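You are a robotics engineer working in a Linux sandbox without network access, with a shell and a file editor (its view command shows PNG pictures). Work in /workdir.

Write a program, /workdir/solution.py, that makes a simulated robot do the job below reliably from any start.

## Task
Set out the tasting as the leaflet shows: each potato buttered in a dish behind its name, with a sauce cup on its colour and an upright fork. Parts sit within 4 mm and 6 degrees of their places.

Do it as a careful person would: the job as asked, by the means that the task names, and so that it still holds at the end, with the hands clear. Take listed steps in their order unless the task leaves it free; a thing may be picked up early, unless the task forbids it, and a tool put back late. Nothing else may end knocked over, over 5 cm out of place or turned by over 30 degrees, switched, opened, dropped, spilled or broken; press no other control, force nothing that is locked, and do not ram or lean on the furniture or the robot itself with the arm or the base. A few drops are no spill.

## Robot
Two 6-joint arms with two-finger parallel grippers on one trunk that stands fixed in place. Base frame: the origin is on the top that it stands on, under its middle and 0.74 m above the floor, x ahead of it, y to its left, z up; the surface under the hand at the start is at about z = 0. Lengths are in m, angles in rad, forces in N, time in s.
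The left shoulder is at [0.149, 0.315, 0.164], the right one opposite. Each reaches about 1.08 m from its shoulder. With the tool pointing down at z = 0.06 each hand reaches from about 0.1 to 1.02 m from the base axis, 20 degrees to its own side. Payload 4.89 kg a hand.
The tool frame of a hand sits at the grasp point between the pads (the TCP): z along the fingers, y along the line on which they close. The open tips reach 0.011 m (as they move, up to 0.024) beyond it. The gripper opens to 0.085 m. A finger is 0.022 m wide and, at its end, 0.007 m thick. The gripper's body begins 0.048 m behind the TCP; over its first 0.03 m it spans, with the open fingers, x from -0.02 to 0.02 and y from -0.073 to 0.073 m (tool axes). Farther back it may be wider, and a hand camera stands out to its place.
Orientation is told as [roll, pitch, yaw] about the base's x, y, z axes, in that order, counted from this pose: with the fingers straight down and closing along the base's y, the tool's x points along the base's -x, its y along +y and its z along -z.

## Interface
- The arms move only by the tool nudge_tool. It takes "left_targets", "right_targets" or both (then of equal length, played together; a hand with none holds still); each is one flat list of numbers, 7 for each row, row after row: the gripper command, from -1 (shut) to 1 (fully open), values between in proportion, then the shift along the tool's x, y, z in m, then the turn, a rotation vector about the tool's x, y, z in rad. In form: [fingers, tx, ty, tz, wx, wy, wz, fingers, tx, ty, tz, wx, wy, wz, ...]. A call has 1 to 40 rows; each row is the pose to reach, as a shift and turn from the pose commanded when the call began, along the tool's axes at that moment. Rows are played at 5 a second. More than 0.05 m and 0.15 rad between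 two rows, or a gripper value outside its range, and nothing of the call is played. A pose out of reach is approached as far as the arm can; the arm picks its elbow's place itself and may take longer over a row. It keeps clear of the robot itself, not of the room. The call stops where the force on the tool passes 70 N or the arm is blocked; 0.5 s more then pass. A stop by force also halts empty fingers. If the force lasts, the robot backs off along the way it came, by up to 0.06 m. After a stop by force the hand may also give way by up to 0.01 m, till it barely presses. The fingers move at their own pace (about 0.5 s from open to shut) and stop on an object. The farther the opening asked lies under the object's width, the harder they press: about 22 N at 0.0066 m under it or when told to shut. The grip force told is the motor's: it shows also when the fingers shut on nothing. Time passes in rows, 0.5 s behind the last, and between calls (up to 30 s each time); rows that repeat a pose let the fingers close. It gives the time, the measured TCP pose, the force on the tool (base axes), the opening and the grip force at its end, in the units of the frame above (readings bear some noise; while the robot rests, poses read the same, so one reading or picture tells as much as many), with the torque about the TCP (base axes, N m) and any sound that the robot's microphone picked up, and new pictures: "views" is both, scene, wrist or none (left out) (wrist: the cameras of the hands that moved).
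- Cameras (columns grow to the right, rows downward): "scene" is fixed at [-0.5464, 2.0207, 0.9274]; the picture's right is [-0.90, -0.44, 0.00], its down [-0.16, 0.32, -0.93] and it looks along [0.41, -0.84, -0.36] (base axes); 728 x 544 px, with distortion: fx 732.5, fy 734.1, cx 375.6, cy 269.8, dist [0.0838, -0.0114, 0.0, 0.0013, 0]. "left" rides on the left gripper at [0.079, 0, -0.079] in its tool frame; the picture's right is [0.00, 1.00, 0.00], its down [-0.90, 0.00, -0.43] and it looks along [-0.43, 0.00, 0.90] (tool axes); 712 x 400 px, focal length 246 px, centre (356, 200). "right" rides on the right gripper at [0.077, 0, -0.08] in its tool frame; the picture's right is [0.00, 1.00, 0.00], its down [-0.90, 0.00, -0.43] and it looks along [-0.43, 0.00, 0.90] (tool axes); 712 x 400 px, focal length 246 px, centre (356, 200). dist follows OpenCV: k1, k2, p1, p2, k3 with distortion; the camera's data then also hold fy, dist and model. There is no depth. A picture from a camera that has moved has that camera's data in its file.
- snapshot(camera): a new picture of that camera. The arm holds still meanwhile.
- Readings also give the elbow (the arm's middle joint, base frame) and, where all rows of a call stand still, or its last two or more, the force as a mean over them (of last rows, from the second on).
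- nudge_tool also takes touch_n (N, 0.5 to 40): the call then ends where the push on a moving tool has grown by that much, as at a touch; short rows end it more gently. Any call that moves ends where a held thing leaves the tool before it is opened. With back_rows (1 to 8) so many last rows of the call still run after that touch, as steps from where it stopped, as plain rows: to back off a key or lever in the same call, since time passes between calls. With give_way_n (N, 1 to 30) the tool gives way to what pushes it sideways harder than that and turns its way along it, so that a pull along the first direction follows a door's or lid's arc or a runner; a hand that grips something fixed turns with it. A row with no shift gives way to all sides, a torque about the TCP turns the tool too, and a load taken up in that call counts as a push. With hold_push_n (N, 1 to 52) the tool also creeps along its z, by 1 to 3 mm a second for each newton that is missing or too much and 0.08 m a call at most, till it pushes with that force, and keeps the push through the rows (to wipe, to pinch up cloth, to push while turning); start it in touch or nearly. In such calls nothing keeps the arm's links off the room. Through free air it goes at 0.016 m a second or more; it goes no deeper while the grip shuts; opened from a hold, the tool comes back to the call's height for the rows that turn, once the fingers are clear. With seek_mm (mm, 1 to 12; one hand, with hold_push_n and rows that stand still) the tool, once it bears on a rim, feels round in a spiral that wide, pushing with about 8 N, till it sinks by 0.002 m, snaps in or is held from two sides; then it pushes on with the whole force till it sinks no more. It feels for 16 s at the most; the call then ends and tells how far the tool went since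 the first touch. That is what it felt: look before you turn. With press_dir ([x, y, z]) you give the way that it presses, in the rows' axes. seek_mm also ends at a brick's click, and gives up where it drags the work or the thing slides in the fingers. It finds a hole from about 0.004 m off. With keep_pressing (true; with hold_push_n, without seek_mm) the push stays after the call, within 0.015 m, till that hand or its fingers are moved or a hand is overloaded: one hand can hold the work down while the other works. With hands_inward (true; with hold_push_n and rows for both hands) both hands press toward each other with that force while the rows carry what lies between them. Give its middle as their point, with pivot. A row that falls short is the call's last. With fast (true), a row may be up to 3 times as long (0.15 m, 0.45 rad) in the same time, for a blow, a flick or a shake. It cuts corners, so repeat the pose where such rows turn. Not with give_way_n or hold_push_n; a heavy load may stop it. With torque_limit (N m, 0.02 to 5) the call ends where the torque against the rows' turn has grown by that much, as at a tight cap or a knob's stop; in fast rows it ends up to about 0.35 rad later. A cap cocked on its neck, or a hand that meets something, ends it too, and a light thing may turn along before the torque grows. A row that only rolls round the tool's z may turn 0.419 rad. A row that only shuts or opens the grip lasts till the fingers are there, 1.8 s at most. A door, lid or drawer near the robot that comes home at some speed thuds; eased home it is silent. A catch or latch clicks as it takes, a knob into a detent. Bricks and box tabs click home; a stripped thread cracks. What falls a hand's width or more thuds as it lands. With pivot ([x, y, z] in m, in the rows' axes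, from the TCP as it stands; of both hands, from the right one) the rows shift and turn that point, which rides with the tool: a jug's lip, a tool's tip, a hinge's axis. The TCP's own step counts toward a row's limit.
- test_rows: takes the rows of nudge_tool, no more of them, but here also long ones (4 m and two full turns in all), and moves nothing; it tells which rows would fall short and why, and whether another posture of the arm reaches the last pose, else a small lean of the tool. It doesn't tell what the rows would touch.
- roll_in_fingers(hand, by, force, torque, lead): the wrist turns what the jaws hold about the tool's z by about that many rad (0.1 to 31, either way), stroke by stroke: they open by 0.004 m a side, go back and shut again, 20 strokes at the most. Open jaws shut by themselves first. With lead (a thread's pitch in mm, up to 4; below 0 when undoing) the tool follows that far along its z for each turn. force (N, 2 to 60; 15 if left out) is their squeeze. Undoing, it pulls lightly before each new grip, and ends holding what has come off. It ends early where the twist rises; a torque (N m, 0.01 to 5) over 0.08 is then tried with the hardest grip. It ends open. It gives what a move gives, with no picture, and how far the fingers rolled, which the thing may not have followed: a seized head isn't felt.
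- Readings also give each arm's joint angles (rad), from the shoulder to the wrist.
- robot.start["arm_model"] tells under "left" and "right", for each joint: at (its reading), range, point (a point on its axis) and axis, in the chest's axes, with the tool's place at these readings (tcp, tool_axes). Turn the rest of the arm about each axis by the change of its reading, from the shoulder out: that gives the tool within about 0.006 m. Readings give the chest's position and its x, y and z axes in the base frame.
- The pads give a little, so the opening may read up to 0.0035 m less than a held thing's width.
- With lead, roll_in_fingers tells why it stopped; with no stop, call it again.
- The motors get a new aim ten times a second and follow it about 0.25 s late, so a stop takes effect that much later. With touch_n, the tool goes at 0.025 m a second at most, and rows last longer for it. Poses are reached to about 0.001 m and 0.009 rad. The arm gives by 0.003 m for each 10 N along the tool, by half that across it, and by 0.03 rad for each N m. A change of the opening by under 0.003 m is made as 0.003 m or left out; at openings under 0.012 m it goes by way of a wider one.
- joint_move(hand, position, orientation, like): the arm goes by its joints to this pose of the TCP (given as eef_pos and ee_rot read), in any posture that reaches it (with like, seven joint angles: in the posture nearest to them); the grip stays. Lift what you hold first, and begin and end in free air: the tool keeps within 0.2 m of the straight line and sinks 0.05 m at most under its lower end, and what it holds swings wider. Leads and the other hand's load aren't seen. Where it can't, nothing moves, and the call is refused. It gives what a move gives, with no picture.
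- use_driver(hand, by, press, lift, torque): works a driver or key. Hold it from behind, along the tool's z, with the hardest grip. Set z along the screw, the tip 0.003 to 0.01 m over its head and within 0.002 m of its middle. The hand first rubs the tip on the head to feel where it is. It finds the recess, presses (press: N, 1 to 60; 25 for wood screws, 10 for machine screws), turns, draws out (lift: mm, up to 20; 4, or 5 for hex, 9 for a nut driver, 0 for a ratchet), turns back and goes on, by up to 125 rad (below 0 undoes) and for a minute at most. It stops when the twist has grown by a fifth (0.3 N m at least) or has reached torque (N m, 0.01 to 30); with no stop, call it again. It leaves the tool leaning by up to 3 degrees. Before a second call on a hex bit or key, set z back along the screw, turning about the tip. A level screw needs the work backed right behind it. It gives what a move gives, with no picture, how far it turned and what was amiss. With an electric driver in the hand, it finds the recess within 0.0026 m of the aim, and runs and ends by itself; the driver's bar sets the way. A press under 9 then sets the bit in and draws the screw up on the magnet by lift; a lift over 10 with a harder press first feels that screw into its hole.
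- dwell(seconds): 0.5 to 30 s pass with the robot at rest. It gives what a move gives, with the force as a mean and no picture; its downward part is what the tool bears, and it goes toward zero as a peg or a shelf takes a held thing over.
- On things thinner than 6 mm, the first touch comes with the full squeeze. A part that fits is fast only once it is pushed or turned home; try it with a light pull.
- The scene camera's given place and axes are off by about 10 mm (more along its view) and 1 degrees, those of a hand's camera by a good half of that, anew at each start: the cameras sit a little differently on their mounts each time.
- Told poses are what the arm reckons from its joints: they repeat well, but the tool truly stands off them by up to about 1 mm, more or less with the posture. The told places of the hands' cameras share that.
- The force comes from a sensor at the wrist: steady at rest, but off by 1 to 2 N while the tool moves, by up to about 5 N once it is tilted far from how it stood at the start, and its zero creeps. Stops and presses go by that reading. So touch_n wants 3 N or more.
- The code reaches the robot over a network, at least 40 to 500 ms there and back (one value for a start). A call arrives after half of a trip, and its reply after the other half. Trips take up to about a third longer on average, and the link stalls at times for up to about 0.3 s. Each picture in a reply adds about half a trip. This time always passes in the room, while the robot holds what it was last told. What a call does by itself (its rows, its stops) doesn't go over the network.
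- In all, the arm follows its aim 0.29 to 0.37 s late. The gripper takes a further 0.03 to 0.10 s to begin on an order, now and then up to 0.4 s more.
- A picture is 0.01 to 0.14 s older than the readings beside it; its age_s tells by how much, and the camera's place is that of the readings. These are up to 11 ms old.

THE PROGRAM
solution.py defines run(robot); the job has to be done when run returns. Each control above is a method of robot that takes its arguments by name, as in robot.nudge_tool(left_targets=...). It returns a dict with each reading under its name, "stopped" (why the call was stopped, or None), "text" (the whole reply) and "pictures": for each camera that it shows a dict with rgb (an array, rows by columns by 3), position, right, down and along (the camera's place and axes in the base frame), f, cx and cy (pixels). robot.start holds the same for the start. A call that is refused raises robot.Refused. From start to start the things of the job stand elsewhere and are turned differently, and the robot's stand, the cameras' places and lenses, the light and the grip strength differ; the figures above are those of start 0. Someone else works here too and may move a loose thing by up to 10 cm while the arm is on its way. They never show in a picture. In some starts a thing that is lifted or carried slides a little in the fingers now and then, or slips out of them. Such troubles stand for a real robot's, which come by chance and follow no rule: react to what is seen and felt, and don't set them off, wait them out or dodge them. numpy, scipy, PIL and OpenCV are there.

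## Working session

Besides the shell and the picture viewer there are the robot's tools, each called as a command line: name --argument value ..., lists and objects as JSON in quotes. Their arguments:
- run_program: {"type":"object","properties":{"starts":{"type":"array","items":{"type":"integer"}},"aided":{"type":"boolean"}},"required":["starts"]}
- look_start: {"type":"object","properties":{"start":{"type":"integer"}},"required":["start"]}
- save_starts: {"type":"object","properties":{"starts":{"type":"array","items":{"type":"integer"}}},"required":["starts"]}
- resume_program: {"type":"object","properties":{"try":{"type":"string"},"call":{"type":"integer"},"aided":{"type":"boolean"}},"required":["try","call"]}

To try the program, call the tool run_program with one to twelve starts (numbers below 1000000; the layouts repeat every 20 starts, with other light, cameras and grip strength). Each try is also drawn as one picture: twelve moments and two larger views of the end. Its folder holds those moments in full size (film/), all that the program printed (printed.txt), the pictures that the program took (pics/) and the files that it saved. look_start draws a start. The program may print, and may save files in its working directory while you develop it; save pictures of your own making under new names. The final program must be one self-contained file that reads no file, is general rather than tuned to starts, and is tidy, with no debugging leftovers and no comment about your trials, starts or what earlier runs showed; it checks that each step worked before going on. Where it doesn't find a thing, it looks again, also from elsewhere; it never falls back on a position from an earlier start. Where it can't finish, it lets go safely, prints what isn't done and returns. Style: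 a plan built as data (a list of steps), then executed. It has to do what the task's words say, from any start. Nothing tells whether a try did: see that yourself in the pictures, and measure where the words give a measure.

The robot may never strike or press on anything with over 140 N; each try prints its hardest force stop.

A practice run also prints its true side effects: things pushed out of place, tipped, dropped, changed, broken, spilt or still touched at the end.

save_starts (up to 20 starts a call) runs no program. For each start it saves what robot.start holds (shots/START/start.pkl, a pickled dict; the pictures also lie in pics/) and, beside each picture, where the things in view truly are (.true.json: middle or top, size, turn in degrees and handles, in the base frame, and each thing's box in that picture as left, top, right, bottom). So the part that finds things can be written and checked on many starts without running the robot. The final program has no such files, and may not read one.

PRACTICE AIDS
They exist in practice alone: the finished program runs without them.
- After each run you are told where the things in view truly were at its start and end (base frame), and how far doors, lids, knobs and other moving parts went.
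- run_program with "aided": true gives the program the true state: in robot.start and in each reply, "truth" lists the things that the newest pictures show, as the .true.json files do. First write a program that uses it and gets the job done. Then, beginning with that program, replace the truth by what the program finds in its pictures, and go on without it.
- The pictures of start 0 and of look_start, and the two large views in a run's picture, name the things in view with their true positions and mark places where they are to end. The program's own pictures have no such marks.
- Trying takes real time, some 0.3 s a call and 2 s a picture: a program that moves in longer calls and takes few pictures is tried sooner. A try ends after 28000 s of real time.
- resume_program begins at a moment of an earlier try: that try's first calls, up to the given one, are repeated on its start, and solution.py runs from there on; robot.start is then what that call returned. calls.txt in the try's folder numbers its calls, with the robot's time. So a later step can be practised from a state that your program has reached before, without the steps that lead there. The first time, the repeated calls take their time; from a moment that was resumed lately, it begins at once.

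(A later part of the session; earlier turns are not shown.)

```bash
cd /workdir; cat src/a_geometry.py src/b_things.py src/c_vision.py
```

```text
"""Sets out the potato tasting: dishes, potatoes, butter, sauce cups and forks.

Both hand cameras are first calibrated on the board. Every part is then found by fitting
its shape to the edges in their pictures, carried to its place, and looked at again there.
Poses are 4 x 4 matrices. A thing's frame has its origin under its middle, z up and x along
its length; the board's x points from the names to the fork holes.
"""
import itertools
from dataclasses import dataclass, field
from functools import cached_property, partial
from operator import itemgetter

import cv2
import numpy as np
from scipy.optimize import least_squares
from scipy.spatial import ConvexHull
from scipy.spatial.transform import Rotation

# ---------------------------------------------------------------------------- poses


def frame(place=(0, 0, 0), turn=(0, 0, 0)):
    """The pose with this position and rotation vector."""
    pose = np.eye(4)
    pose[:3, :3] = cv2.Rodrigues(np.array(turn, float))[0]
    pose[:3, 3] = place
    return pose


def upright(x, y, z, yaw=0.0):
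    return frame((x, y, z), (0, 0, yaw))


def shifted(pose, by):
    return frame(by) @ pose


def raised(pose, height):
    return shifted(pose, (0, 0, height))


def inverse(pose):
    return np.linalg.inv(pose)


def apply(pose, points):
    return np.asarray(points) @ pose[:3, :3].T + pose[:3, 3]


def turn_of(pose):
    return Rotation.from_matrix(pose[:3, :3]).as_rotvec()


def attitude_of(pose):
    return shifted(pose, -pose[:3, 3])


def yaw_of(pose):
    return np.arctan2(pose[1, 0], pose[0, 0])


def lean_of(pose):
    return np.arccos(np.clip(pose[2, 2], -1, 1))


def stands(pose):
    return lean_of(pose) < 0.6


def apart(a, b):
    """The level distance between two poses."""
    return np.linalg.norm(a[:2, 3] - b[:2, 3])


def same_place(a, b):
    """Whether two poses differ by no more than two measurements of one thing may."""
    return apart(a, b) < 0.004 and abs(yaw_of(inverse(a) @ b)) < 0.02


def turned_near(pose, yaw, symmetry):
    """Of the poses that look alike, the one whose yaw is nearest to this one."""
    period = 2 * np.pi / symmetry
    return pose @ upright(0, 0, 0, period * np.round((yaw - yaw_of(pose)) / period))


def spins(count):
    """Evenly spread turns about the z axis."""
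    return [upright(0, 0, 0, 2 * np.pi * k / count) for k in range(count)]


def wrapped(angle):
    return (angle + np.pi) % (2 * np.pi) - np.pi


def unit(vectors):
    return vectors / np.maximum(np.linalg.norm(vectors, axis=-1, keepdims=True), 1e-12)


def between(a, b, step, turn_step):
    """Evenly spaced poses on the straight way from a (left out) to b."""
    way, turn = b[:3, 3] - a[:3, 3], turn_of(inverse(a) @ b)
    count = int(max(np.linalg.norm(way) / step, np.linalg.norm(turn) / turn_step)) + 1
    return [shifted(a @ frame(turn=turn * k / count), way * k / count)
            for k in range(1, count + 1)]


def tool_pose(place, yaw=0.0, tilt=0.0):
    """Fingers down, then tilted about their closing line so that the camera rises."""
    return frame(place, (0, 0, yaw)) @ frame(turn=(0, np.pi + tilt, 0))


def heading_of(tool):
    return np.arctan2(-tool[0, 1], tool[1, 1])


def slope_of(tool):
    """The hand's tilt about its closing line."""
    return np.arctan2(tool[2, 0], -tool[2, 2])


# ---------------------------------------------------------------------------- shapes


def ring(half_x, half_y, z, power=2.0, count=48):
    """Points round a superellipse at height z."""
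    angle = np.linspace(0, 2 * np.pi, count, endpoint=False)
    cos, sin = np.cos(angle), np.sin(angle)
    radius = (abs(cos) ** power + abs(sin) ** power) ** (-1 / power)
    return np.c_[half_x * radius * cos, half_y * radius * sin, np.full(count, z)]


def box(xs, ys, zs):
    return np.array(list(itertools.product(xs, ys, zs)), float)


def along_polygon(corners, lengths, count):
    """Evenly spread points on a closed polygon, and the side that each lies on."""
    ends = np.cumsum(lengths)
    at = (np.arange(count) + 0.5) / count * ends[-1]
    side = np.searchsorted(ends, at)
    rest = ((ends[side] - at) / lengths[side])[:, None]
    return corners[side] * rest + np.roll(corners, -1, 0)[side] * (1 - rest), side


class Solid:
    """A convex body. `rim` is the sharp edge round its top; `spikes` stand out of it."""

    def __init__(self, *points, rim=None, spikes=()):
        self.points = np.vstack(points)
        self.rim, self.spikes = rim, spikes
        self.low, self.high = self.points.min(0), self.points.max(0)
        self.middle = (self.low + self.high) / 2
        self.faces = np.unique(ConvexHull(self.points).equations.round(5), axis=0)

    def distance(self, points):
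        """About how far the nearest of these points is outside; below zero inside."""
        rough = np.maximum(self.low - points, points - self.high).max(1)
        near = points[rough < 0.02]
        if not len(near):
            return rough.min()
        return (near @ self.faces[:, :3].T + self.faces[:, 3]).max(1).min()

    def outline(self, view, pose, count):
        """Points of the body on its outline in the picture, and the outward normals there."""
        pixels = view.project(apply(pose, self.points))
        hull = cv2.convexHull(pixels.astype(np.float32), returnPoints=False)[:, 0]
        return self._trace(self.points[hull], pixels[hull], count)

    def edges(self, view, pose, count):
        """The outline, that of the spikes, and that part of the rim which shows inside it."""
        points, normals = self.outline(view, pose, count)
        edges = [(points, normals)] + [s.outline(view, pose, count // 4) for s in self.spikes]
        if self.rim is not None and apply(inverse(pose), view.eye)[2] > self.rim[0, 2]:
            rim, across = self._trace(self.rim, view.project(apply(pose, self.rim)), count)
            offsets = view.project(apply(pose, rim))[:, None] - view.project(apply(pose, points))
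            inside = (offsets * normals).sum(2).max(1) < -2.5
            edges.append((rim[inside], across[inside]))
        return tuple(np.vstack(part) for part in zip(*edges))

    @staticmethod
    def _trace(corners, pixels, count):
        sides = np.roll(pixels, -1, 0) - pixels
        points, side = along_polygon(corners, np.linalg.norm(sides, axis=1) + 1e-9, count)
        normals = unit(sides[side] @ [[0, -1], [1, 0]])
        outward = np.sign(((pixels[side] - pixels.mean(0)) * normals).sum())
        return points, normals * outward


def spindle(*sections, count=32):
    """Rings round the z axis, each given by its radius and height."""
    return [ring(radius, radius, z, count=count) for radius, z in sections]


def potato_body(levels, count):
    heights = np.sin(np.linspace(-1.35, 1.35, levels))
    girths = (1 - abs(heights) ** 2.8) ** (1 / 2.8)
    return Solid(*[ring(0.0378 * girth, 0.0216 * girth, 0.0175 + 0.018 * height, 2.7, count)
                   for height, girth in zip(heights, girths)])


def fork_body(*foot):
    tine = np.vstack([box((-0.0009, 0.0009), (-0.0009, 0.0009), (0.071, 0.089)), (0, 0, 0.095)])
    return Solid(*spindle(*foot, (0.0061, 0.049), (0.0055, 0.05), count=16),
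                 spikes=[Solid(tine + (0, y, 0)) for y in (-0.005, 0, 0.005)])


# ---------------------------------------------------------------------------- the kit

# Hue from and to (degrees), and saturation from and to, under white light.
COLOURS = {
    "white": (0, 360, -1.0, 0.25),
    "orange": (12, 38, 0.28, 2.0),
    "green": (70, 150, 0.2, 2.0),
    "pink": (310, 348, 0.3, 2.0),
    "russet": (14, 32, 0.28, 2.0),
    "red": (-15, 9, 0.3, 2.0),
    "gold": (37, 58, 0.4, 2.0),
    "purple": (250, 305, 0.3, 2.0),
    "yellow": (38, 68, 0.2, 0.8),
    "brown": (-5, 30, 0.25, 2.0),
}

# The board, from its left column to its right one.
COLUMNS = (0.126, 0.042, -0.042, -0.126)
NAMES = ("russet", "red", "gold", "purple")
SAUCES = ("orange", "white", "green", "pink")
BOARD_TOP, PAN_FLOOR = 0.024, 0.004
HOLE_X, HOLE_RADIUS = 0.097, 0.0063
SPOT_X, SPOT_Z, SPOT_RADIUS, WELL_RADIUS = -0.060, 0.0163, 0.016, 0.0195

TABLE = Solid(box((-1, 1), (-1.5, 1.5), (-0.2, 0)))
BOARD = Solid(box((-0.116, 0.116), (-0.1735, 0.1735), (0, BOARD_TOP)))
RACK = Solid(box((-0.018, 0.018), (-0.09, 0.09), (0, 0.024)))
# The room that the leaflet may take up, leaning back from the board's far edge.
LEAFLET = Solid(box((0.1175, 0.4), (-0.33, 0.25), [0]), box((0.235, 0.4), (-0.33, 0.25), [0.225]))


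@dataclass(frozen=True, eq=False)
class Kind:
    name: str
    body: Solid              # what shows of it while it stands
    bulk: Solid              # what the hand has to keep off
    symmetry: int            # so many turns about its axis look alike
    width: float             # the opening at which the pads begin to touch its sides
    soft: bool
    grip_z: float            # where the pads take it
    free_z: float            # how low the fingertips may go beside it
    seat_x: float
    seat_z: float
    lane_x: float            # it is carried across the board along this line
    other_pinch: tuple = ()  # place and width for the pads where its sides are blocked
    hold: tuple = (0, 0.15)  # the best yaw and tilt for the hand
    topple: float = 0.0      # how far it leans when it has fallen over, if it can
    rolls: tuple = ()        # turns after which its outline is much the same
    sure: float = 0.5        # the agreement at which pictures show it where it is expected

    @property
    def round(self):
        return self.symmetry > 4


DISH_RIM = ring(0.0486, 0.0288, 0.0164, 3.0)
DISH_BODY = Solid(DISH_RIM, ring(0.042, 0.024, 0, 3.0), rim=DISH_RIM)
BUTTER_RIM = box((-0.0083, 0.0083), (-0.0083, 0.0083), [0.0165])[[0, 1, 3, 2]]
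BUTTER_BODY = Solid(BUTTER_RIM, BUTTER_RIM * [1, 1, 0], rim=BUTTER_RIM)
CUP_RIM = ring(0.0208, 0.0208, 0.0338)
CUP_BODY = Solid(CUP_RIM, ring(0.0173, 0.0173, 0), rim=CUP_RIM)
# The gold potato's outline lies a little askew to its cut.
GOLD_BODY = Solid(apply(upright(0, 0, 0, 0.033), potato_body(13, 36).points))
POTATO_CUT = ring(0.03, 0.0115, 0.034, 3.0)
WHOLE_FORK = fork_body((0.0045, 0), (0.006, 0.002))
FORK_BULK = Solid(*spindle((0.0065, 0), (0.0065, 0.095), count=8))

DISH = Kind("dish", DISH_BODY, DISH_BODY, symmetry=2, width=0.0576, soft=False,
            grip_z=0.0164, free_z=0.009, seat_x=0.025, seat_z=0.020, lane_x=0.025,
            other_pinch=(frame((0, 0.0273, 0.015), (-0.28, 0, 0)), 0.003))
POTATO = Kind("potato", potato_body(13, 36), potato_body(7, 16), symmetry=2, width=0.0434,
              soft=True, grip_z=0.02, free_z=0.0138, seat_x=0.025, seat_z=0.0245, lane_x=-0.08,
              other_pinch=(upright(0, 0, 0.02, np.pi / 2), 0.076),
              rolls=(*[(0.4 * k, 0, 0) for k in range(-4, 5)], (0, 0.45, 0), (0, -0.45, 0)))
BUTTER = Kind("butter cube", BUTTER_BODY, BUTTER_BODY, symmetry=4, width=0.0172, soft=True,
              grip_z=0.013, free_z=0.008, seat_x=0.025, seat_z=0.053, lane_x=-0.097, topple=0.5,
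              rolls=((0, 0, 0), (0.5, 0, 0), (-0.5, 0, 0), (0, 0.5, 0), (0, -0.5, 0)))
CUP = Kind("sauce cup", CUP_BODY, CUP_BODY, symmetry=12, width=0.0411, soft=True, grip_z=0.03,
           free_z=0.015, seat_x=SPOT_X, seat_z=0.016, lane_x=SPOT_X, topple=1.47)
FORK = Kind("fork", fork_body((0.0062, 0.015)), FORK_BULK, symmetry=2, width=0.012, soft=False,
            grip_z=0.04, free_z=0.023, seat_x=HOLE_X, seat_z=0.008, lane_x=0.045,
            hold=(np.pi / 2, 0.75), topple=np.pi / 2, sure=0.3)


@dataclass(frozen=True)
class Seat:
    """A place on the board."""
    kind: Kind
    column: int

    @property
    def colour(self):
        return {DISH: "white", POTATO: NAMES[self.column], BUTTER: "yellow",
                CUP: SAUCES[self.column], FORK: "brown"}[self.kind]

    @property
    def support(self):
        """The seat that has to be filled first, if any."""
        under = {POTATO: DISH, BUTTER: POTATO}.get(self.kind)
        return under and Seat(under, self.column)

    def pose(self, board):
        return board @ frame((self.kind.seat_x, COLUMNS[self.column], self.kind.seat_z))

    def __str__(self):
        return f"the {self.kind.name} at {NAMES[self.column].upper()}"


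@dataclass(eq=False)
class Thing:
    kind: Kind
    colour: str
    pose: np.ndarray = None     # where it was last
    lost: bool = True           # it is not known to be there
    seat: Seat = None           # the place that it has been chosen for
    placed: bool = False        # it has been seen there
    blocked: list = field(default_factory=list)     # grasps on which the hand met something

    def body(self, pose):
        if self.kind is FORK and not stands(pose):
            return WHOLE_FORK
        return GOLD_BODY if self.colour == "gold" else self.kind.body

    @property
    def middle(self):
        return apply(self.pose, self.kind.bulk.middle)

    @property
    def points(self):
        return apply(self.pose, self.kind.bulk.points)

    def miss(self, place):
        """How far it is from a place, as a share of the 4 mm and 6 degrees allowed."""
        off = inverse(place) @ self.pose
        spin = 0 if self.kind.round else yaw_of(turned_near(off, 0, self.kind.symmetry))
        middle = self.kind.body.middle
        return max(np.linalg.norm(apply(off, middle) - middle) / 0.004,
                   np.hypot(spin, lean_of(off)) / np.radians(6))

    def __str__(self):
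        return f"the {self.colour} {self.kind.name}"


# ---------------------------------------------------------------------------- the hand

WIDE_OPEN = 0.085
PAD_HALF_WIDTH = 0.011
CAMERA_PLACE = np.array([0.079, 0, -0.079])
LINE_OF_SIGHT = np.array([-0.3, 0, 0.954])


def tip_length(opening):
    """How far the fingertips reach beyond the TCP; they swing forward as they close."""
    return np.sqrt(0.057 ** 2 - (opening / 2 - 0.0055) ** 2) - 0.0324


def finger_pieces(opening):
    """The fingers as convex pieces in the tool frame, each given by eight corners."""
    tip, pad = tip_length(opening), opening / 2
    sections = [(PAD_HALF_WIDTH, pad, pad + 0.007, tip),
                (PAD_HALF_WIDTH, pad, pad + 0.015, tip - 0.038),
                (0.018, pad, pad + 0.024, tip - 0.044),
                (0.02, pad - 0.004, pad + 0.036, tip - 0.06),
                (0.02, 0.0, 0.073, -0.085)]
    cuts = [box((-x, x), (inner, outer), [z]) for x, inner, outer, z in sections]
    finger = [np.vstack(pair) for pair in zip(cuts, cuts[1:])]
    return finger + [piece * [1, -1, 1] for piece in finger]


def filled(corners, count=6):
    """A grid of points through a piece with eight corners."""
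    share = np.c_[np.linspace(1, 0, count), np.linspace(0, 1, count)]
    return np.kron(np.kron(share, share), share) @ corners


HAND_BACK = np.vstack([
    filled(box((-0.02, 0.02), (-0.03, 0.03), (-0.078, -0.048))),
    filled(box((-0.02, 0.02), (-0.035, 0.035), (-0.03, 0.015)) + CAMERA_PLACE),
    *spindle(*[(0.04 if z > -0.15 else 0.05, z) for z in np.arange(-0.08, -0.3, -0.015)],
< truncated lines 386-431 >
...g"]]).T
        self.told = origin @ frame(picture["position"], Rotation.from_matrix(axes).as_rotvec())
        self.likenesses = {}

    @property
    def pose(self):
        return self.told @ self.camera.mount

    @property
    def eye(self):
        return self.pose[:3, 3]

    def project(self, points):
        pose = self.pose
        local = (points - pose[:3, 3]) @ pose[:3, :3]
        return local[..., :2] / np.maximum(local[..., 2:], 0.005) * self.focal + self.centre

    def on_level(self, pixel, z):
        """Where the ray through a pixel meets the level z."""
        ray = self.pose[:3, :3] @ np.r_[(pixel - self.centre) / self.focal, 1]
        return self.eye + ray * (z - self.eye[2]) / ray[2]

    def mask(self, bodies, grow=0):
        """One where any of these convex point sets shows, grown by some pixels."""
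        mask = np.zeros(self.rgb.shape[:2], np.float32)
        for points in bodies:
            hull = cv2.convexHull(self.project(points).round().astype(np.int32))
            cv2.fillConvexPoly(mask, hull, 1.0)
        return cv2.dilate(mask, np.ones((2 * grow + 1,) * 2, np.uint8))

    def free(self, covers=()):
        """One where neither the fingers nor these bodies are in the way."""
        hand = [apply(self.tool, piece) for piece in finger_pieces(self.opening)]
        free = 1 - self.mask(hand + list(covers), grow=3)
        free[:3] = free[-3:] = free[:, :3] = free[:, -3:] = 0
        return free

    def likeness(self, colour):
        """How well each pixel fits a named colour, from 0 to 1."""
        if colour not in self.likenesses:
            balanced = cv2.GaussianBlur(self.rgb, (0, 0), 1.0) / self.camera.white
            hue, saturation, value = cv2.split(
                cv2.cvtColor(balanced.astype(np.float32), cv2.COLOR_RGB2HSV))
            first, last, least, most = COLOURS[colour]
            off = abs((hue - (first + last) / 2 + 180) % 360 - 180) - (last - first) / 2
            pale = np.maximum(least - saturation, saturation - most)
            self.likenesses[colour] = (np.clip(1 - off / 6, 0, 1) * np.clip(1 - pale / 0.1, 0, 1)
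                                       * np.clip(value / 0.06, 0, 1))
        return self.likenesses[colour]

    @cached_property
    def slopes(self):
        """The colour's change to the right and downward, without that of soft shading."""
        lab = cv2.cvtColor(self.rgb, cv2.COLOR_RGB2Lab)
        sharp = cv2.GaussianBlur(lab, (0, 0), 0.8) - cv2.GaussianBlur(lab, (0, 0), 5.0)
        return (cv2.Sobel(sharp, -1, 1, 0, scale=1 / 8), cv2.Sobel(sharp, -1, 0, 1, scale=1 / 8))

    @cached_property
    def grain(self):
        return max(float(np.median(np.linalg.norm(self.slopes[0], axis=2))), 0.15)

    def edge_strength(self, right, down, normal_x, normal_y):
        """How much more these slopes run along the normal than across it, in grains."""
        along = np.linalg.norm(right * normal_x + down * normal_y, axis=-1)
        across = np.linalg.norm(down * normal_x - right * normal_y, axis=-1)
        return np.maximum(along - 1.5 * across, 0) / self.grain

    @cached_property
    def edge_maps(self):
        """For each direction, how surely an edge runs that way near each pixel."""
        maps = []
        for angle in np.arange(DIRECTIONS) * np.pi / DIRECTIONS:
            strength = self.edge_strength(*self.slopes, float(np.cos(angle)), float(np.sin(angle)))
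            sure = cv2.GaussianBlur(sureness(strength), (0, 0), 0.8)
            maps.append(cv2.dilate(sure, np.ones((3, 3), np.uint8)))
        return np.array(maps)

    def nearest_edges(self, pixels, normals, reach):
        """Along each normal: how far off the best edge within reach is, and how sure it is."""
        steps = np.arange(-reach - 0.5, reach + 0.75, 0.5)
        sideways = (normals @ [[0, 1], [-1, 0]])[:, None, None] * np.array([[-1.2], [0], [1.2]])
        grid = (pixels[:, None] + normals[:, None] * steps[:, None])[:, :, None] + sideways
        right, down = (sample(slope, grid).mean(2) for slope in self.slopes)
        normal_x, normal_y = normals.T[:, :, None, None]
        slope = np.linalg.norm(right * normal_x + down * normal_y, axis=2)
        before, here, after = slope[:, :-2], slope[:, 1:-1], slope[:, 2:]
        peaks = (here >= before) & (here > after)
        strength = self.edge_strength(right, down, normal_x, normal_y)[:, 1:-1] * peaks
        best = (np.sqrt(strength) * np.exp(-(steps[1:-1] / reach) ** 2)).argmax(1)
        pick = np.arange(len(pixels)), best
        bend = np.minimum((before - 2 * here + after)[pick], -1e-6)
        offsets = steps[1:-1][best] + np.clip(0.25 * (before - after)[pick] / bend, -0.25, 0.25)
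        return offsets, sureness(strength[pick])


def sureness(strength):
    return strength ** 2 / (strength ** 2 + 2.0)


# ---------------------------------------------------------------------------- fitting


def align(trace, spreads, reaches):
    """Finds the parameters that lay a model's edges on those in the pictures.

    trace(parameters) yields, for each picture, the view, the edge points' normals and a
    function that gives their pixels for any parameters. The parameters are expected to lie
    about `spreads` from zero; `reaches` is how far each round looks, in pixels.
    """
    spreads = np.asarray(spreads, float)
    scaled = np.zeros(len(spreads))
    for reach in reaches:
        now = scaled * spreads
        slopes, offsets, weights = [], [], []
        for view, normals, pixels_at in trace(now):
            if len(normals):
                pixels = pixels_at(now)
                offset, sure = view.nearest_edges(pixels, normals, reach)
                slopes.append(np.array([((pixels_at(now + nudge) - pixels) * normals).sum(1)
                                        for nudge in np.diag(spreads) / 100]).T * 100)
                offsets.append(offset)
                weights.append(sure)
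        if not slopes:
            break
        slopes, offsets, weights = (np.concatenate(v) for v in (slopes, offsets, weights))
        change = np.zeros(len(spreads))
        for tolerance in reach * np.array([1, 0.5, 0.3, 0.25]):
            trust = weights / (1 + ((offsets - slopes @ change) / tolerance) ** 2) ** 2
            weighted = slopes.T * trust
            change = np.linalg.solve(weighted @ slopes + np.eye(len(spreads)),
                                     weighted @ offsets - scaled)
        scaled += change
    return scaled * spreads


def fit(body, pose, sights, spreads, axes=None, reaches=(5, 4, 3, 2, 2)):
    """Refines a body's pose in (view, free mask) pairs: three shifts, then three turns."""
    pivot = frame(apply(pose, body.middle), (0, 0, 0) if axes is None else turn_of(axes))
    local = inverse(pivot) @ pose

    def moved(change):
        return pivot @ frame(change[:3], change[3:]) @ local

    def trace(change):
        for view, free in sights:
            points, normals = body.edges(view, moved(change), 80)
            seen = sample(free, view.project(apply(moved(change), points))) > 0.99
            yield view, normals[seen], lambda c: view.project(apply(moved(c), points[seen]))

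    return moved(align(trace, spreads, reaches))


def skin_points(body, view, pose, count):
    """Points of the body that show just inside its outline."""
    return apply(pose, body.middle + (body.outline(view, pose, count)[0] - body.middle) * 0.85)


def showing(body, pose, view, free):
    """The share of the body's outline that is in plain view."""
    return sample(free, view.project(apply(pose, body.outline(view, pose, 40)[0]))).mean()


def agreement(body, colour, pose, view, free):
    """How well a picture bears out a body of this colour at this pose, from 0 to 1."""
    points, normals = body.edges(view, pose, 80)
    pixels = view.project(apply(pose, points))
    seen = sample(free, pixels) > 0.99
    if seen.mean() < 0.25:
        return 0.0
    offsets, sure = view.nearest_edges(pixels[seen], normals[seen], 2.5)
    edges = np.mean(sure * np.exp(-(offsets / 1.5) ** 2))
    skin = view.project(skin_points(body, view, pose, 40))
    tint = np.average(sample(view.likeness(colour), skin), weights=sample(free, skin) + 1e-6)
    return float(edges * min(1.0, tint / 0.6) * min(1.0, 0.6 + 0.6 * seen.mean()))


def lookup(image, pixels, *layer):
    columns = np.clip(pixels[..., 0].round().astype(int), 0, image.shape[-1] - 1)
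    rows = np.clip(pixels[..., 1].round().astype(int), 0, image.shape[-2] - 1)
    return image[(*layer, rows, columns)]


TILE = 0.03
SHIFTS = box(*[np.linspace(-TILE / 2, TILE / 2, 17)] * 2, [0])


def slide(body, colour, guess, view, free):
    """Slides a guessed pose over the tile round it; gives the best score and its pose."""
    points, normals = body.edges(view, guess, 32)
    pixels = view.project(apply(guess, points) + SHIFTS[:, None])
    seen = lookup(free, pixels)
    edges = (lookup(view.edge_maps, pixels, direction_index(normals)) * seen).sum(1)
    skin = view.project(skin_points(body, view, guess, 12) + SHIFTS[:, None])
    bare = lookup(free, skin)
    tint = (lookup(view.likeness(colour), skin) * bare).sum(1) / (bare.sum(1) + 0.5)
    scores = edges / np.maximum(seen.sum(1), 0.75 * len(points)) * np.minimum(1, tint / 0.6)
    return scores.max(), shifted(guess, SHIFTS[scores.argmax()])


def cut_contrast(pose, view, free):
    """How much paler a potato is where its cut would show than elsewhere."""
    whole = view.mask([skin_points(POTATO.body, view, pose, 40)]) * free > 0
    cut = view.mask([apply(pose, POTATO_CUT)])[whole]
    if apply(inverse(pose), view.eye)[2] < POTATO_CUT[0, 2] or not 0 < cut.sum() < len(cut):
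        return 0.0
    return max(0.0, np.cov(cut, np.log(view.rgb.min(2)[whole] + 0.1))[0, 1])


def white_of(views):
    """The colour in which grey things, such as the pans and the leaflet, appear."""
    pixels = np.vstack([view.rgb[::3, ::3].reshape(-1, 3) for view in views])
    pixels = pixels[(pixels.max(1) > 0.3) & (pixels.max(1) < 0.92)]
    tints = pixels / pixels.max(1, keepdims=True)
    return np.median(tints[tints.min(1) >= np.quantile(tints.min(1), 0.75)], axis=0)


# ---------------------------------------------------------------------------- the board


def spot_middles(view, colour):
    """The middles, in pixels, of patches that could be the board's spot of this colour."""
    patches = (view.likeness(colour) > 0.5).astype(np.uint8)
    _, _, stats, middles = cv2.connectedComponentsWithStats(
        cv2.morphologyEx(patches, cv2.MORPH_OPEN, np.ones((3, 3), np.uint8)))
    for area, middle in zip(stats[1:, cv2.CC_STAT_AREA], middles[1:]):
        spot = view.project(view.on_level(middle, SPOT_Z) + ring(SPOT_RADIUS, SPOT_RADIUS, 0))
        if area > 60 and 0.5 * area < cv2.contourArea(spot.astype(np.float32)) < 2 * area:
            yield middle


def board_marks(view, board, free):
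    """Points on the edges of the board's holes and spots that show, with their normals."""
    eye = apply(inverse(board), view.eye)
    points, tangents = [], []
    for y in COLUMNS:
        hole = ring(HOLE_RADIUS, HOLE_RADIUS, BOARD_TOP, count=20)
        spot = ring(SPOT_RADIUS, SPOT_RADIUS, SPOT_Z, count=28)
        sight = eye - [SPOT_X, y, 0] - spot
        at_top = spot + sight * (BOARD_TOP - SPOT_Z) / sight[:, 2:]
        spot = spot[np.linalg.norm(at_top[:, :2], axis=1) < WELL_RADIUS - 0.001]
        for x, circle in ((HOLE_X, hole), (SPOT_X, spot)):
            points.append(circle + [x, y, 0])
            tangents.append(np.cross([0, 0, 0.01], circle))
    points, tangents = np.vstack(points), np.vstack(tangents)
    pixels = view.project(apply(board, points))
    normals = unit((view.project(apply(board, points + tangents)) - pixels) @ [[0, 1], [-1, 0]])
    seen = sample(free, pixels) > 0.99
    return points[seen], normals[seen]


def board_agreement(view, board, free):
    """How well a picture bears out the board's pose; None where too little of it shows."""
    points, normals = board_marks(view, board, free)
    if len(points) < 12:
        return None
    offsets, sure = view.nearest_edges(view.project(apply(board, points)), normals, 3)
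    return float(np.mean(sure * np.exp(-(offsets / 2) ** 2)))


def fit_board(board, sights, spreads, reaches):
    """Refines the board's pose; six more spreads also refine the camera's mount."""
    camera = sights[0][0].camera
    mount = camera.mount

    def moved(change):
        if len(change) > 6:
            camera.mount = mount @ frame(change[6:9], change[9:])
        return board @ frame(change[:3], change[3:6])

    def trace(change):
        for view, free in sights:
            points, normals = board_marks(view, moved(change), free)
            yield view, normals, lambda c: view.project(apply(moved(c), points))

    return moved(align(trace, spreads, reaches))


def spot_board(view, free):
    """The board as it appears in one picture, found by its green and pink spots, or None."""
    green_y, pink_y = (COLUMNS[SAUCES.index(colour)] for colour in ("green", "pink"))
    best, best_score = None, 0.5
    for pixels in itertools.product(spot_middles(view, "green"), spot_middles(view, "pink")):
        green, pink = (view.on_level(pixel, SPOT_Z) for pixel in pixels)
        scale = (green_y - pink_y) / np.linalg.norm(green - pink)
        if not 0.8 < scale < 1.25:
            continue
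        yaw = np.arctan2(pink[0] - green[0], green[1] - pink[1])
        for size, turn in itertools.product((scale, 1.0), (0, -0.04, 0.04)):
            guess = (upright(*(view.eye + (green - view.eye) * size), yaw + turn)
                     @ frame((-SPOT_X, -green_y, -SPOT_Z)))
            board = fit_board(guess, [(view, free)], [0.01] * 3 + [0.02, 0.02, 0.05],
                              (8, 6, 4, 3, 2))
            score = board_agreement(view, board, free) or 0
            if score > best_score:
                best, best_score = board, score
    return best


def calibrate(views, boards):
    """Sets the camera's mount so that the board, as each view shows it, lies in one place."""
    camera = views[0].camera
    corners = box((SPOT_X, HOLE_X), (COLUMNS[0], COLUMNS[-1]), [BOARD_TOP])
    seen = [view.project(apply(board, corners)) for view, board in zip(views, boards)]

    def misfit(values):
        camera.mount = frame(values[3:6], values[6:])
        points = apply(upright(*values[:2], 0, values[2]), corners)
        return np.r_[np.ravel([view.project(points) for view in views]) - np.ravel(seen),
                     values[3:] / 0.02]

    start = np.r_[boards[0][:2, 3], yaw_of(boards[0]), np.zeros(6)]
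    values = least_squares(misfit, start, loss="soft_l1", x_scale=0.01).x
    camera.mount = frame(values[3:6], values[6:])
    spreads = [0.005, 0.005, 0, 0, 0, 0.02] + [0.005] * 3 + [0.02] * 3
    return fit_board(upright(*values[:2], 0, values[2]),
                     [(view, view.free()) for view in views], spreads, (4, 3, 2, 2, 2))
```

```bash
cd /workdir; tail -22 src/b_things.py; head -42 src/c_vision.py; cat src/d_arm.py src/e_world.py
```

```text
    """A grid of points through a piece with eight corners."""
    share = np.c_[np.linspace(1, 0, count), np.linspace(0, 1, count)]
    return np.kron(np.kron(share, share), share) @ corners


HAND_BACK = np.vstack([
    filled(box((-0.02, 0.02), (-0.03, 0.03), (-0.078, -0.048))),
    filled(box((-0.02, 0.02), (-0.035, 0.035), (-0.03, 0.015)) + CAMERA_PLACE),
    *spindle(*[(0.04 if z > -0.15 else 0.05, z) for z in np.arange(-0.08, -0.3, -0.015)],
             count=20)])


def hand_points(opening):
    """Points all over the fingers, palm, camera and wrist, in the tool frame."""
    return np.vstack([HAND_BACK, *map(filled, finger_pieces(opening))])


def gaze(point, yaw, tilt, distance):
    """The tool pose from which the camera sees this point clear of the fingers."""
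    return tool_pose(point, yaw, tilt) @ frame(-CAMERA_PLACE - LINE_OF_SIGHT * distance)


# ---------------------------------------------------------------------------- pictures

DIRECTIONS = 12


def sample(image, pixels):
    """The image's values at these places, of any array shape; zero outside."""
    grid = pixels.reshape(len(pixels), -1, 2).astype(np.float32)
    values = cv2.remap(image, grid, None, cv2.INTER_LINEAR)
    return values.reshape(pixels.shape[:-1] + image.shape[2:])


def direction_index(normals):
    angle = np.arctan2(normals[:, 1], normals[:, 0])
    return np.round(angle / np.pi * DIRECTIONS).astype(int) % DIRECTIONS


@dataclass
class Camera:
    """What is learnt about a hand's camera: how it sits on its mount, and its white."""
    mount: np.ndarray = field(default_factory=frame)
    white: np.ndarray = field(default_factory=lambda: np.ones(3))


class View:
    """One picture of a hand's camera."""

    def __init__(self, picture, camera, tool, opening, origin):
        self.rgb = np.asarray(picture["rgb"], np.float32) / 255
        self.camera, self.tool, self.opening = camera, tool, opening
        self.focal = picture["f"]
        self.centre = np.array([picture["cx"], picture["cy"]]) - 0.5
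        axes = np.array([picture["right"], picture["down"], picture["along"]]).T
        self.told = origin @ frame(picture["position"], Rotation.from_matrix(axes).as_rotvec())
        self.likenesses = {}

    @property
    def pose(self):
        return self.told @ self.camera.mount

    @property
    def eye(self):
# ---------------------------------------------------------------------------- the arms

ROWS_PER_CALL, ROWS_PER_SECOND = 40, 5
GENTLE_SQUEEZE = 2.1
WRIST, WRIST_OFFSET = (0, 0, -0.242), 0.133


class Trouble(Exception):
    """A step did not go as it should."""


class Hopeless(Trouble):
    """Another try would not help."""


class Arm:
    def __init__(self, robot, side):
        self.robot, self.side = robot, side
        self.base = np.array(robot.start["arm_model"][side]["point"][0][:2])
        self.camera = Camera()
        self.origin = frame()   # makes this arm's reckoning agree with the other's
        self.asked = WIDE_OPEN
        self.read(robot.start)

    def read(self, reply):
        turn = Rotation.from_euler("xyz", reply[f"{self.side}_ee_rot"]).as_rotvec()
        self.tool = self.origin @ frame(reply[f"{self.side}_eef_pos"], turn) @ tool_pose((0, 0, 0))
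        self.opening = reply[f"{self.side}_opening"]
        self.squeeze = reply[f"{self.side}_grasp_force"]
        self.stopped = reply["stopped"]

    def correct(self, by):
        self.origin, self.tool = by @ self.origin, by @ self.tool

    def targets(self, steps):
        """Rows for these steps; a turn that passes a half turn is counted on."""
        fingers = np.clip(2 * self.asked / WIDE_OPEN - 1, -1, 1)
        rows, last = [], np.zeros(3)
        for step in steps:
            turn = turn_of(step)
            last = turn + 2 * np.pi * unit(turn) * np.round((last - turn) @ unit(turn) / 2 / np.pi)
            rows += [fingers, *step[:3, 3], *last]
        return {f"{self.side}_targets": [float(value) for value in rows]}

    def nudge(self, steps, **options):
        try:
            self.read(self.robot.nudge_tool(**self.targets(steps), **options))
        except self.robot.Refused as refusal:
            raise Trouble(f"a move was refused: {refusal}") from refusal

    def advance(self, *way, speed=0.2, **options):
        """Goes through these poses in straight lines; tells whether it got to the last."""
        poses = [pose for a, b in zip((self.tool, *way), way)
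                 for pose in between(a, b, speed / ROWS_PER_SECOND, 0.13)] + [way[-1]]
        for first in range(0, len(poses), ROWS_PER_CALL):
            batch = poses[first:first + ROWS_PER_CALL]
            self.nudge(inverse(self.tool) @ batch, **options)
            miss = inverse(self.tool) @ batch[-1]
            if self.stopped or np.linalg.norm(np.r_[miss[:3, 3], 0.1 * turn_of(miss)]) > 0.008:
                return False
        return True

    def move(self, *way, **options):
        if not self.advance(*way, **options):
            raise Trouble(f"the {self.side} arm did not get there: {self.stopped or 'fell short'}")

    def feel_to(self, pose, speed, touch):
        """Goes toward a pose till it touches something; gives the height that is left."""
        self.advance(pose, speed=speed, touch_n=touch)
        return self.tool[2, 3] - pose[2, 3]

    def outward(self, tool):
        """The level way from the arm's base to its wrist at this pose."""
        return apply(tool, WRIST)[:2] - self.base

    def swing(self, tool):
        """Which way the arm's links run at this pose; the wrist sits beside them."""
        x, y = self.outward(tool)
        beside = np.arcsin(min(WRIST_OFFSET / np.hypot(x, y), 1))
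        return np.arctan2(y, x) + beside * np.sign(self.base[1])

    def twist(self, tool):
        """How far the last joint is turned at this pose."""
        across = upright(0, 0, 0, self.swing(tool))[:3, 1]
        return np.arctan2(across @ tool[:3, 0], across @ tool[:3, 1])

    def suits(self, tool):
        """Whether the wrist keeps off the arm's base, the table and its stops at this pose."""
        outward = self.outward(tool)
        droop = 0.1 * np.sin(np.arctan2(tool[:2, 2] @ unit(outward), -tool[2, 2]))
        return (np.linalg.norm(outward) > 0.255 and apply(tool, WRIST)[2] - max(droop, 0) > 0.11
                and abs(self.twist(tool)) < 2.85)

    def unwound(self, stations):
        """These poses, with one more in each wide turn to lead the wrist the right way round."""
        def winding(tool):
            return self.swing(tool) + wrapped(heading_of(tool) - self.swing(tool))

        poses = stations[:1]
        for a, b in zip(stations, stations[1:]):
            turn = winding(b) - winding(a)
            if abs(turn) > 2.5:
                poses.append(upright(*(a + b)[:3, 3] / 2, turn / 2) @ attitude_of(a))
            poses.append(b)
        return poses

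    def reaches(self, *way):
        try:
            reply = self.robot.test_rows(**self.targets(inverse(self.tool) @ way))
        except self.robot.Refused:
            return False
        return "fall short" not in reply["text"]

    def set_fingers(self, opening):
        self.asked = min(opening, WIDE_OPEN)
        self.nudge([frame()])

    def clamp(self, width):
        """Shuts the fingers on a rigid thing, from close by so that it is not struck."""
        self.set_fingers(width + 0.003)
        self.set_fingers(width - 0.006)

    def pinch(self, width):
        """Takes a soft thing with the jaws' shortest stroke, from just clear of it."""
        for clear in width + 0.0011 - 0.0003 * np.arange(10):
            if self.opening < clear + 0.003:
                self.set_fingers(clear + 0.0035)
            self.set_fingers(clear)
            before = self.opening
            for stroke in (0.0021, 0.0026):
                if self.opening > before - 0.0008 and self.squeeze < GENTLE_SQUEEZE / 2:
                    self.set_fingers(before - stroke)
            if self.squeeze >= GENTLE_SQUEEZE:
                return

    def holds(self, width):
        return self.squeeze > 0.6 and abs(self.opening - width) < 0.005

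    def look(self):
        picture = self.robot.snapshot(camera=self.side)["pictures"][self.side]
        return View(picture, self.camera, self.tool, self.opening, self.origin)


# ---------------------------------------------------------------------------- what is where

SURE = 0.5
# The share of the allowed miss that is accepted at first, and when a thing is seen again.
NEAT, STILL_GOOD = 0.7, 0.9
TIPPED = 0.25
# How far a fit may shift and turn a guessed pose.
RESTING = (0.004, 0.004, 0.0005, 0, 0, 0.1)
RAISED = (0.004, 0.004, 0.003, 0, 0, 0.1)
TUMBLING = (0.004, 0.004, 0.003, 0.1, 0.1, 0.1)


class World:
    def __init__(self, seats):
        self.things = [Thing(seat.kind, seat.colour) for seat in seats]
        self.board = None
        self.fixtures = {TABLE: frame()}
        self.pan_spots = []     # places on the pans' floors, well off their rims

    def others(self, thing=None):
        return [other for other in self.things if other is not thing and not other.lost]

    def on_board(self, point):
        return bool(np.all(abs(apply(inverse(self.board), point)[:2]) < BOARD.high[:2]))

    def seated(self, thing):
        if thing.lost or thing.seat is None:
            return False
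        return thing.miss(thing.seat.pose(self.board)) < (STILL_GOOD if thing.placed else NEAT)

    def filled(self, seat):
        return any(thing.seat == seat and self.seated(thing) for thing in self.things)

    def load(self, thing):
        """A thing, and all that rides on it."""
        return [thing] + [other for other in self.others(thing)
                          if apart(other.pose, thing.pose) < 0.012
                          and other.middle[2] > thing.middle[2]]

    def move(self, thing, pose):
        motion = pose @ inverse(thing.pose)
        for moved in self.load(thing):
            moved.pose = motion @ moved.pose

    def move_board(self, board):
        """Takes the board to be at a new pose, with all that is on it."""
        for thing in self.others():
            if self.on_board(thing.middle):
                thing.pose = board @ inverse(self.board) @ thing.pose
        self.board = self.fixtures[BOARD] = board
        self.fixtures.setdefault(LEAFLET, board)

    def find_rack(self):
        """The row of forks marks their rack, and they face across it."""
        forks = [thing for thing in self.others() if thing.kind is FORK]
        if len(forks) == len(COLUMNS) and not any(fork.seat for fork in forks):
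            places = np.array([fork.pose[:2, 3] for fork in forks])
            slopes = [(b[0] - a[0]) / (a[1] - b[1]) for a, b in itertools.combinations(places, 2)]
            yaw = np.arctan(np.median(slopes))
            self.fixtures[RACK] = upright(*places.mean(0), 0, yaw)
            for fork, place in zip(forks, places):
                fork.pose = upright(*place, FORK.seat_z, yaw)

    def stopovers(self, thing):
        """Poses on a free spot in which to take a thing anew: upright, then as it lies."""
        def merit(spot):
            rooms = [np.linalg.norm(other.middle - spot) for other in self.others(thing)]
            return min(rooms + [0.2]) - 0.3 * np.linalg.norm(thing.middle - spot)

        for spot in sorted(self.pan_spots, key=merit)[-1:]:
            for attitude in (frame(), attitude_of(thing.pose)):
                points = apply(attitude, thing.kind.bulk.points)
                resting = shifted(attitude, -np.r_[points[:, :2].mean(0), points[:, 2].min()])
                yield [inverse(self.board) @ frame(spot) @ spin @ resting for spin in spins(6)]

    # ------------------------------------------------------------------------ keeping clear

    def gap(self, points, ignore=()):
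        """How near these points come to anything."""
        obstacles = list(self.fixtures.items()) + [
            (thing.kind.bulk, thing.pose) for thing in self.others() if thing not in ignore]
        return min(solid.distance(apply(inverse(pose), points)) for solid, pose in obstacles)

    def route(self, stations, points, ignore=()):
        """Tool poses that lead by these stations, each leg high enough for the points."""
        way = []
        for ends in zip(stations, stations[1:]):
            lowest = max(end[2, 3] for end in ends)
            for z in np.arange(lowest, max(lowest, 0.3) + 0.001, 0.01):
                start, end = (raised(end, z - end[2, 3]) for end in ends)
                if all(self.gap(apply(pose, points), ignore) > 0.012
                       for pose in between(start, end, 0.015, 0.1)):
                    break
            way += [start, end]
        return way + [stations[-1]]

    # ------------------------------------------------------------------------ seeing

    def sights(self, thing, middle, views):
        """Each view, with the part of it in which nothing hides a thing at this place."""
        def nearer(view):
            return [other.points for other in self.others(thing)
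                    if np.linalg.norm(other.middle - view.eye) < np.linalg.norm(middle - view.eye)]

        return [(view, view.free(nearer(view))) for view in views]

    def refined(self, thing, pose, sights, spreads, axes=None):
        """The pose fitted to the pictures, and how well the best two of them bear it out."""
        body = thing.body(pose)
        pose = fit(body, pose, sights, spreads, axes)
        scores = sorted(agreement(body, thing.colour, pose, *sight) for sight in sights)
        return np.mean(scores[-2:]), pose

    def locate(self, thing, views):
        """A thing's pose, if the pictures show it close to where it was; else None."""
        sights = self.sights(thing, thing.middle, views)
        body = thing.body(thing.pose)
        spin_unseen = thing.kind in (CUP, FORK) and stands(thing.pose)
        spreads = [0.003, 0.003, 0, 0, 0, 0 if spin_unseen else 0.08]
        guesses = [thing.pose] + [slide(body, thing.colour, thing.pose, *sight)[1]
                                  for sight in sights]
        fits = [self.refined(thing, guess, sights, spreads) for guess in guesses]
        score, pose = max(fits, key=lambda item: item[0] - 15 * apart(item[1], thing.pose))
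        return pose if score > thing.kind.sure and apart(pose, thing.pose) < 0.008 else None

    def track(self, thing, views):
        """Notes whether a thing is still there, and exactly where."""
        pose = self.locate(thing, views)
        thing.lost = pose is None
        if not thing.lost:
            thing.pose = pose
        if self.seated(thing):
            self.check_lean(thing, views)
        return not thing.lost

    def bare(self, view):
        """The part of a picture in which neither the fingers nor any known thing shows."""
        return view.free([thing.points for thing in self.others()])

    def marks_in_place(self, views):
        """Whether the board's holes and spots show where they were; None if too few show."""
        sights = [(view, self.bare(view)) for view in views]
        board = fit_board(self.board, sights, [0.0005, 0.0005, 0, 0, 0, 0.002], (3, 2))
        scores = [board_agreement(view, board, free) for view, free in sights]
        scores = [score for score in scores if score is not None]
        return max(scores) > 0.4 if scores else None

    def board_in_place(self, views):
        """The same, told by the things that were set out where enough of them show."""
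        placed = [thing for thing in self.others()
                  if thing.placed and self.in_plain_view(thing, views)]
        if len(placed) < 3:
            return self.marks_in_place(views)
        poses = [(thing.pose, self.locate(thing, views)) for thing in placed]
        still = [old for old, new in poses if new is not None and apart(old, new) < 0.003]
        return len(still) >= len(placed) / 3

    def follow_board(self, views):
        """Where these pictures show the board elsewhere, takes it to be there."""
        if self.board_in_place(views) is not False:
            return
        old, sights = self.board, [(view, self.bare(view)) for view in views]
        steps = np.arange(-0.09, 0.1, TILE)
        guesses = [slide(BOARD, "brown", old @ upright(x, y, 0, yaw), *sight)
                   for x, y, yaw in box(steps, steps, np.arange(-0.3, 0.3, 0.02))
                   for sight in sights]
        guesses.sort(key=itemgetter(0), reverse=True)
        boards = [fit(BOARD, guess, sights, [0.003, 0.003, 0, 0, 0, 0.015])
                  for _, guess in guesses[:24]]
        boards.sort(key=lambda pose: -sum(agreement(BOARD, "brown", pose, *s) for s in sights))
        for board in boards:
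            self.move_board(board)
            self.move_board(fit_board(board, [(view, self.bare(view)) for view in views],
                                      [0.001, 0.001, 0, 0, 0, 0.005], (3, 2)))
            if self.board_in_place(views):
                return
        self.move_board(old)

    def in_plain_view(self, thing, views):
        """Whether these pictures show the thing's place well enough to miss it there."""
        good = sum(showing(thing.body(thing.pose), thing.pose, view, free) > 0.7
                   and unit(view.eye - thing.middle)[2] > 0.7
                   for view, free in self.sights(thing, thing.middle, views))
        return good >= min(2, len(views))

    def review(self, things, views):
        """Checks those of these things whose places the pictures show; gives the missed ones."""
        return [thing for thing in things
                if self.in_plain_view(thing, views) and not self.track(thing, views)]

    def levels(self, thing, x, y):
        """The heights at which a thing may have come to rest near a place."""
        yield BOARD_TOP if self.on_board((x, y, 0)) else PAN_FLOOR
        if thing.pose is not None and thing.kind in (BUTTER, FORK):
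            yield from {round(other.points[:, 2].max() - 0.005, 3) for other in self.others(thing)
                        if other.kind in (POTATO, CUP)
                        and np.linalg.norm(other.middle[:2] - (x, y)) < 0.045}

    def standing_poses(self, thing, x, y, z):
        """How a thing may stand at a place; one not yet seen lies roughly along its pan."""
        kind = thing.kind
        if kind is FORK:
            holder = self.board if z > PAN_FLOOR else self.fixtures.get(RACK, self.board)
            return [upright(x, y, FORK.seat_z, yaw_of(holder))]
        half_turn = 0.31 if thing.pose is None else np.pi / kind.symmetry
        yaws = [0] if kind.round else np.arange(-half_turn, half_turn, 0.12)
        return [upright(x, y, z, yaw) for yaw in yaws]

    @staticmethod
    def fallen_poses(thing, x, y, z):
        fallen = frame(turn=(0, thing.kind.topple, 0))
        body = thing.body(fallen)
        along, lowest = apply(fallen, body.middle)[0], apply(fallen, body.points)[:, 2].min()
        return [upright(x, y, z, yaw) @ shifted(fallen, (-along, 0, -lowest))
                for yaw in np.arange(-np.pi, np.pi, 0.12)]

    def guesses(self, thing, view, place, poses):
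        """For each tile round a place, that of the poses there which fits this picture best."""
        steps = np.arange(-0.21, 0.22, TILE)
        tiles = np.array([(x, y, z) for x, y, _ in box(place[0] + steps, place[1] + steps, [0])
                          for z in self.levels(thing, x, y)])
        for z in np.unique(tiles[:, 2]):
            waist = z + 0.6 * min(thing.kind.bulk.high[2], thing.kind.width)
            free = view.free([other.points for other in self.others(thing)
                              if other.points[:, 2].max() > waist])
            tinted = cv2.dilate(cv2.blur(view.likeness(thing.colour) * free, (5, 5)),
                                np.ones((61, 61), np.uint8))
            level = tiles[tiles[:, 2] == z]
            for tile in level[sample(tinted, view.project(level + (0, 0, 0.02))) > 0.6]:
                yield max((slide(thing.body(guess), thing.colour, guess, view, free)
                           for guess in poses(thing, *tile)), key=itemgetter(0))

    def settled(self, thing, guess, views):
        """A guess fitted to all the pictures: on its level, unless they clearly say otherwise."""
        sights = self.sights(thing, apply(guess, thing.kind.bulk.middle), views)
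        if thing.kind is FORK and stands(guess):
            return self.refined(thing, guess, sights, [0.004, 0.004, 0, 0, 0, 0])
        best = score, pose = self.refined(thing, guess, sights, RESTING)
        if thing.pose is not None:
            for spreads, doubt in ((RAISED, 0.04), (TUMBLING, 0.07)):
                score, pose = self.refined(thing, pose, sights, spreads)
                best = max(best, (score - doubt, pose), key=itemgetter(0))
        return best

    def check_lean(self, thing, views):
        """Notes if its outline or its cut shows that a potato or a butter cube has rolled."""
        def merit(fitted):
            score, pose = fitted
            tipped = lean_of(pose) > TIPPED
            if thing.kind is BUTTER:
                return score - 0.13 * tipped
            contrast = np.mean([cut_contrast(pose, *sight) for sight in sights])
            return score + 2 * contrast - 0.13 * tipped / len(views) - 0.02 * lean_of(pose)

        if not (thing.kind.rolls and views):
            return
        sights = self.sights(thing, thing.middle, views)
        middle = thing.kind.bulk.middle
        guesses = [thing.pose @ frame(middle, roll) @ frame(-middle) for roll in thing.kind.rolls]
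        guesses += [slide(thing.body(guess), thing.colour, raised(guess, 0.003), *sights[0])[1]
                    for guess in guesses]
        _, pose = max((self.refined(thing, guess, sights, TUMBLING) for guess in guesses),
                      key=merit)
        if max(lean_of(pose), lean_of(thing.pose)) > TIPPED:
            thing.pose = pose

    def candidates(self, thing, views, place, poses):
        """Poses within reach of a place at which the pictures show such a thing, with scores."""
        guesses = [guess for view in views for guess in self.guesses(thing, view, place, poses)]
        guesses.sort(key=itemgetter(0), reverse=True)
        return [self.settled(thing, pose, views) for score, pose in guesses[:24] if score > 0.3]

    def has_room(self, kind, pose):
        """Whether nothing known is where the upper core of such a thing would be."""
        core = apply(pose, kind.bulk.middle + (kind.bulk.points - kind.bulk.middle) * 0.6)
        core[:, 2] = np.maximum(core[:, 2], core[:, 2].mean() + 0.002)
        obstacles = [(LEAFLET, self.fixtures[LEAFLET])] + [
            (other.kind.bulk, other.pose) for other in self.others()
            if (other.kind, kind) != (DISH, BUTTER)]
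        return all(solid.distance(apply(inverse(place), [*core, core.mean(0)])) > 0
                   for solid, place in obstacles)

    def claim(self, wanted, offers, views):
        """Gives the offered poses, the surest first, to the lost things of their sorts."""
        offers.sort(key=lambda offer: -offer[0] + 0.2 * (offer[2] == (CUP, "white")))
        for score, pose, (kind, colour) in offers:
            missing = [thing for thing in wanted
                       if thing.lost and (thing.kind, thing.colour) == (kind, colour)]
            needed = min(kind.sure + 0.14, SURE) if stands(pose) else SURE + 0.1
            if missing and score > needed and self.has_room(kind, pose):
                thing = min(missing, key=lambda t: 0 if t.pose is None else apart(t.pose, pose))
                thing.pose = turned_near(pose, 0, kind.symmetry) if stands(pose) else pose
                thing.lost = False

    def recognise(self, wanted, views, place):
        """Checks the known things, and looks for the wanted ones and all that were lost here."""
        if self.on_board(place):
            self.follow_board(views)
        self.review(self.others(), views)
        wanted = wanted + [thing for thing in self.things if thing.pose is not None
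                           and np.linalg.norm(thing.middle - place) < 0.25]
        may_lie = [thing for thing in wanted if thing.kind.topple and thing.pose is not None]
        for things, poses in ((wanted, self.standing_poses), (may_lie, self.fallen_poses)):
            alike = {(thing.kind, thing.colour): thing for thing in things if thing.lost}
            offers = [(*offer, sort) for sort, thing in alike.items()
                      for offer in self.candidates(thing, views, place, poses)]
            self.claim(things, offers, views)
```

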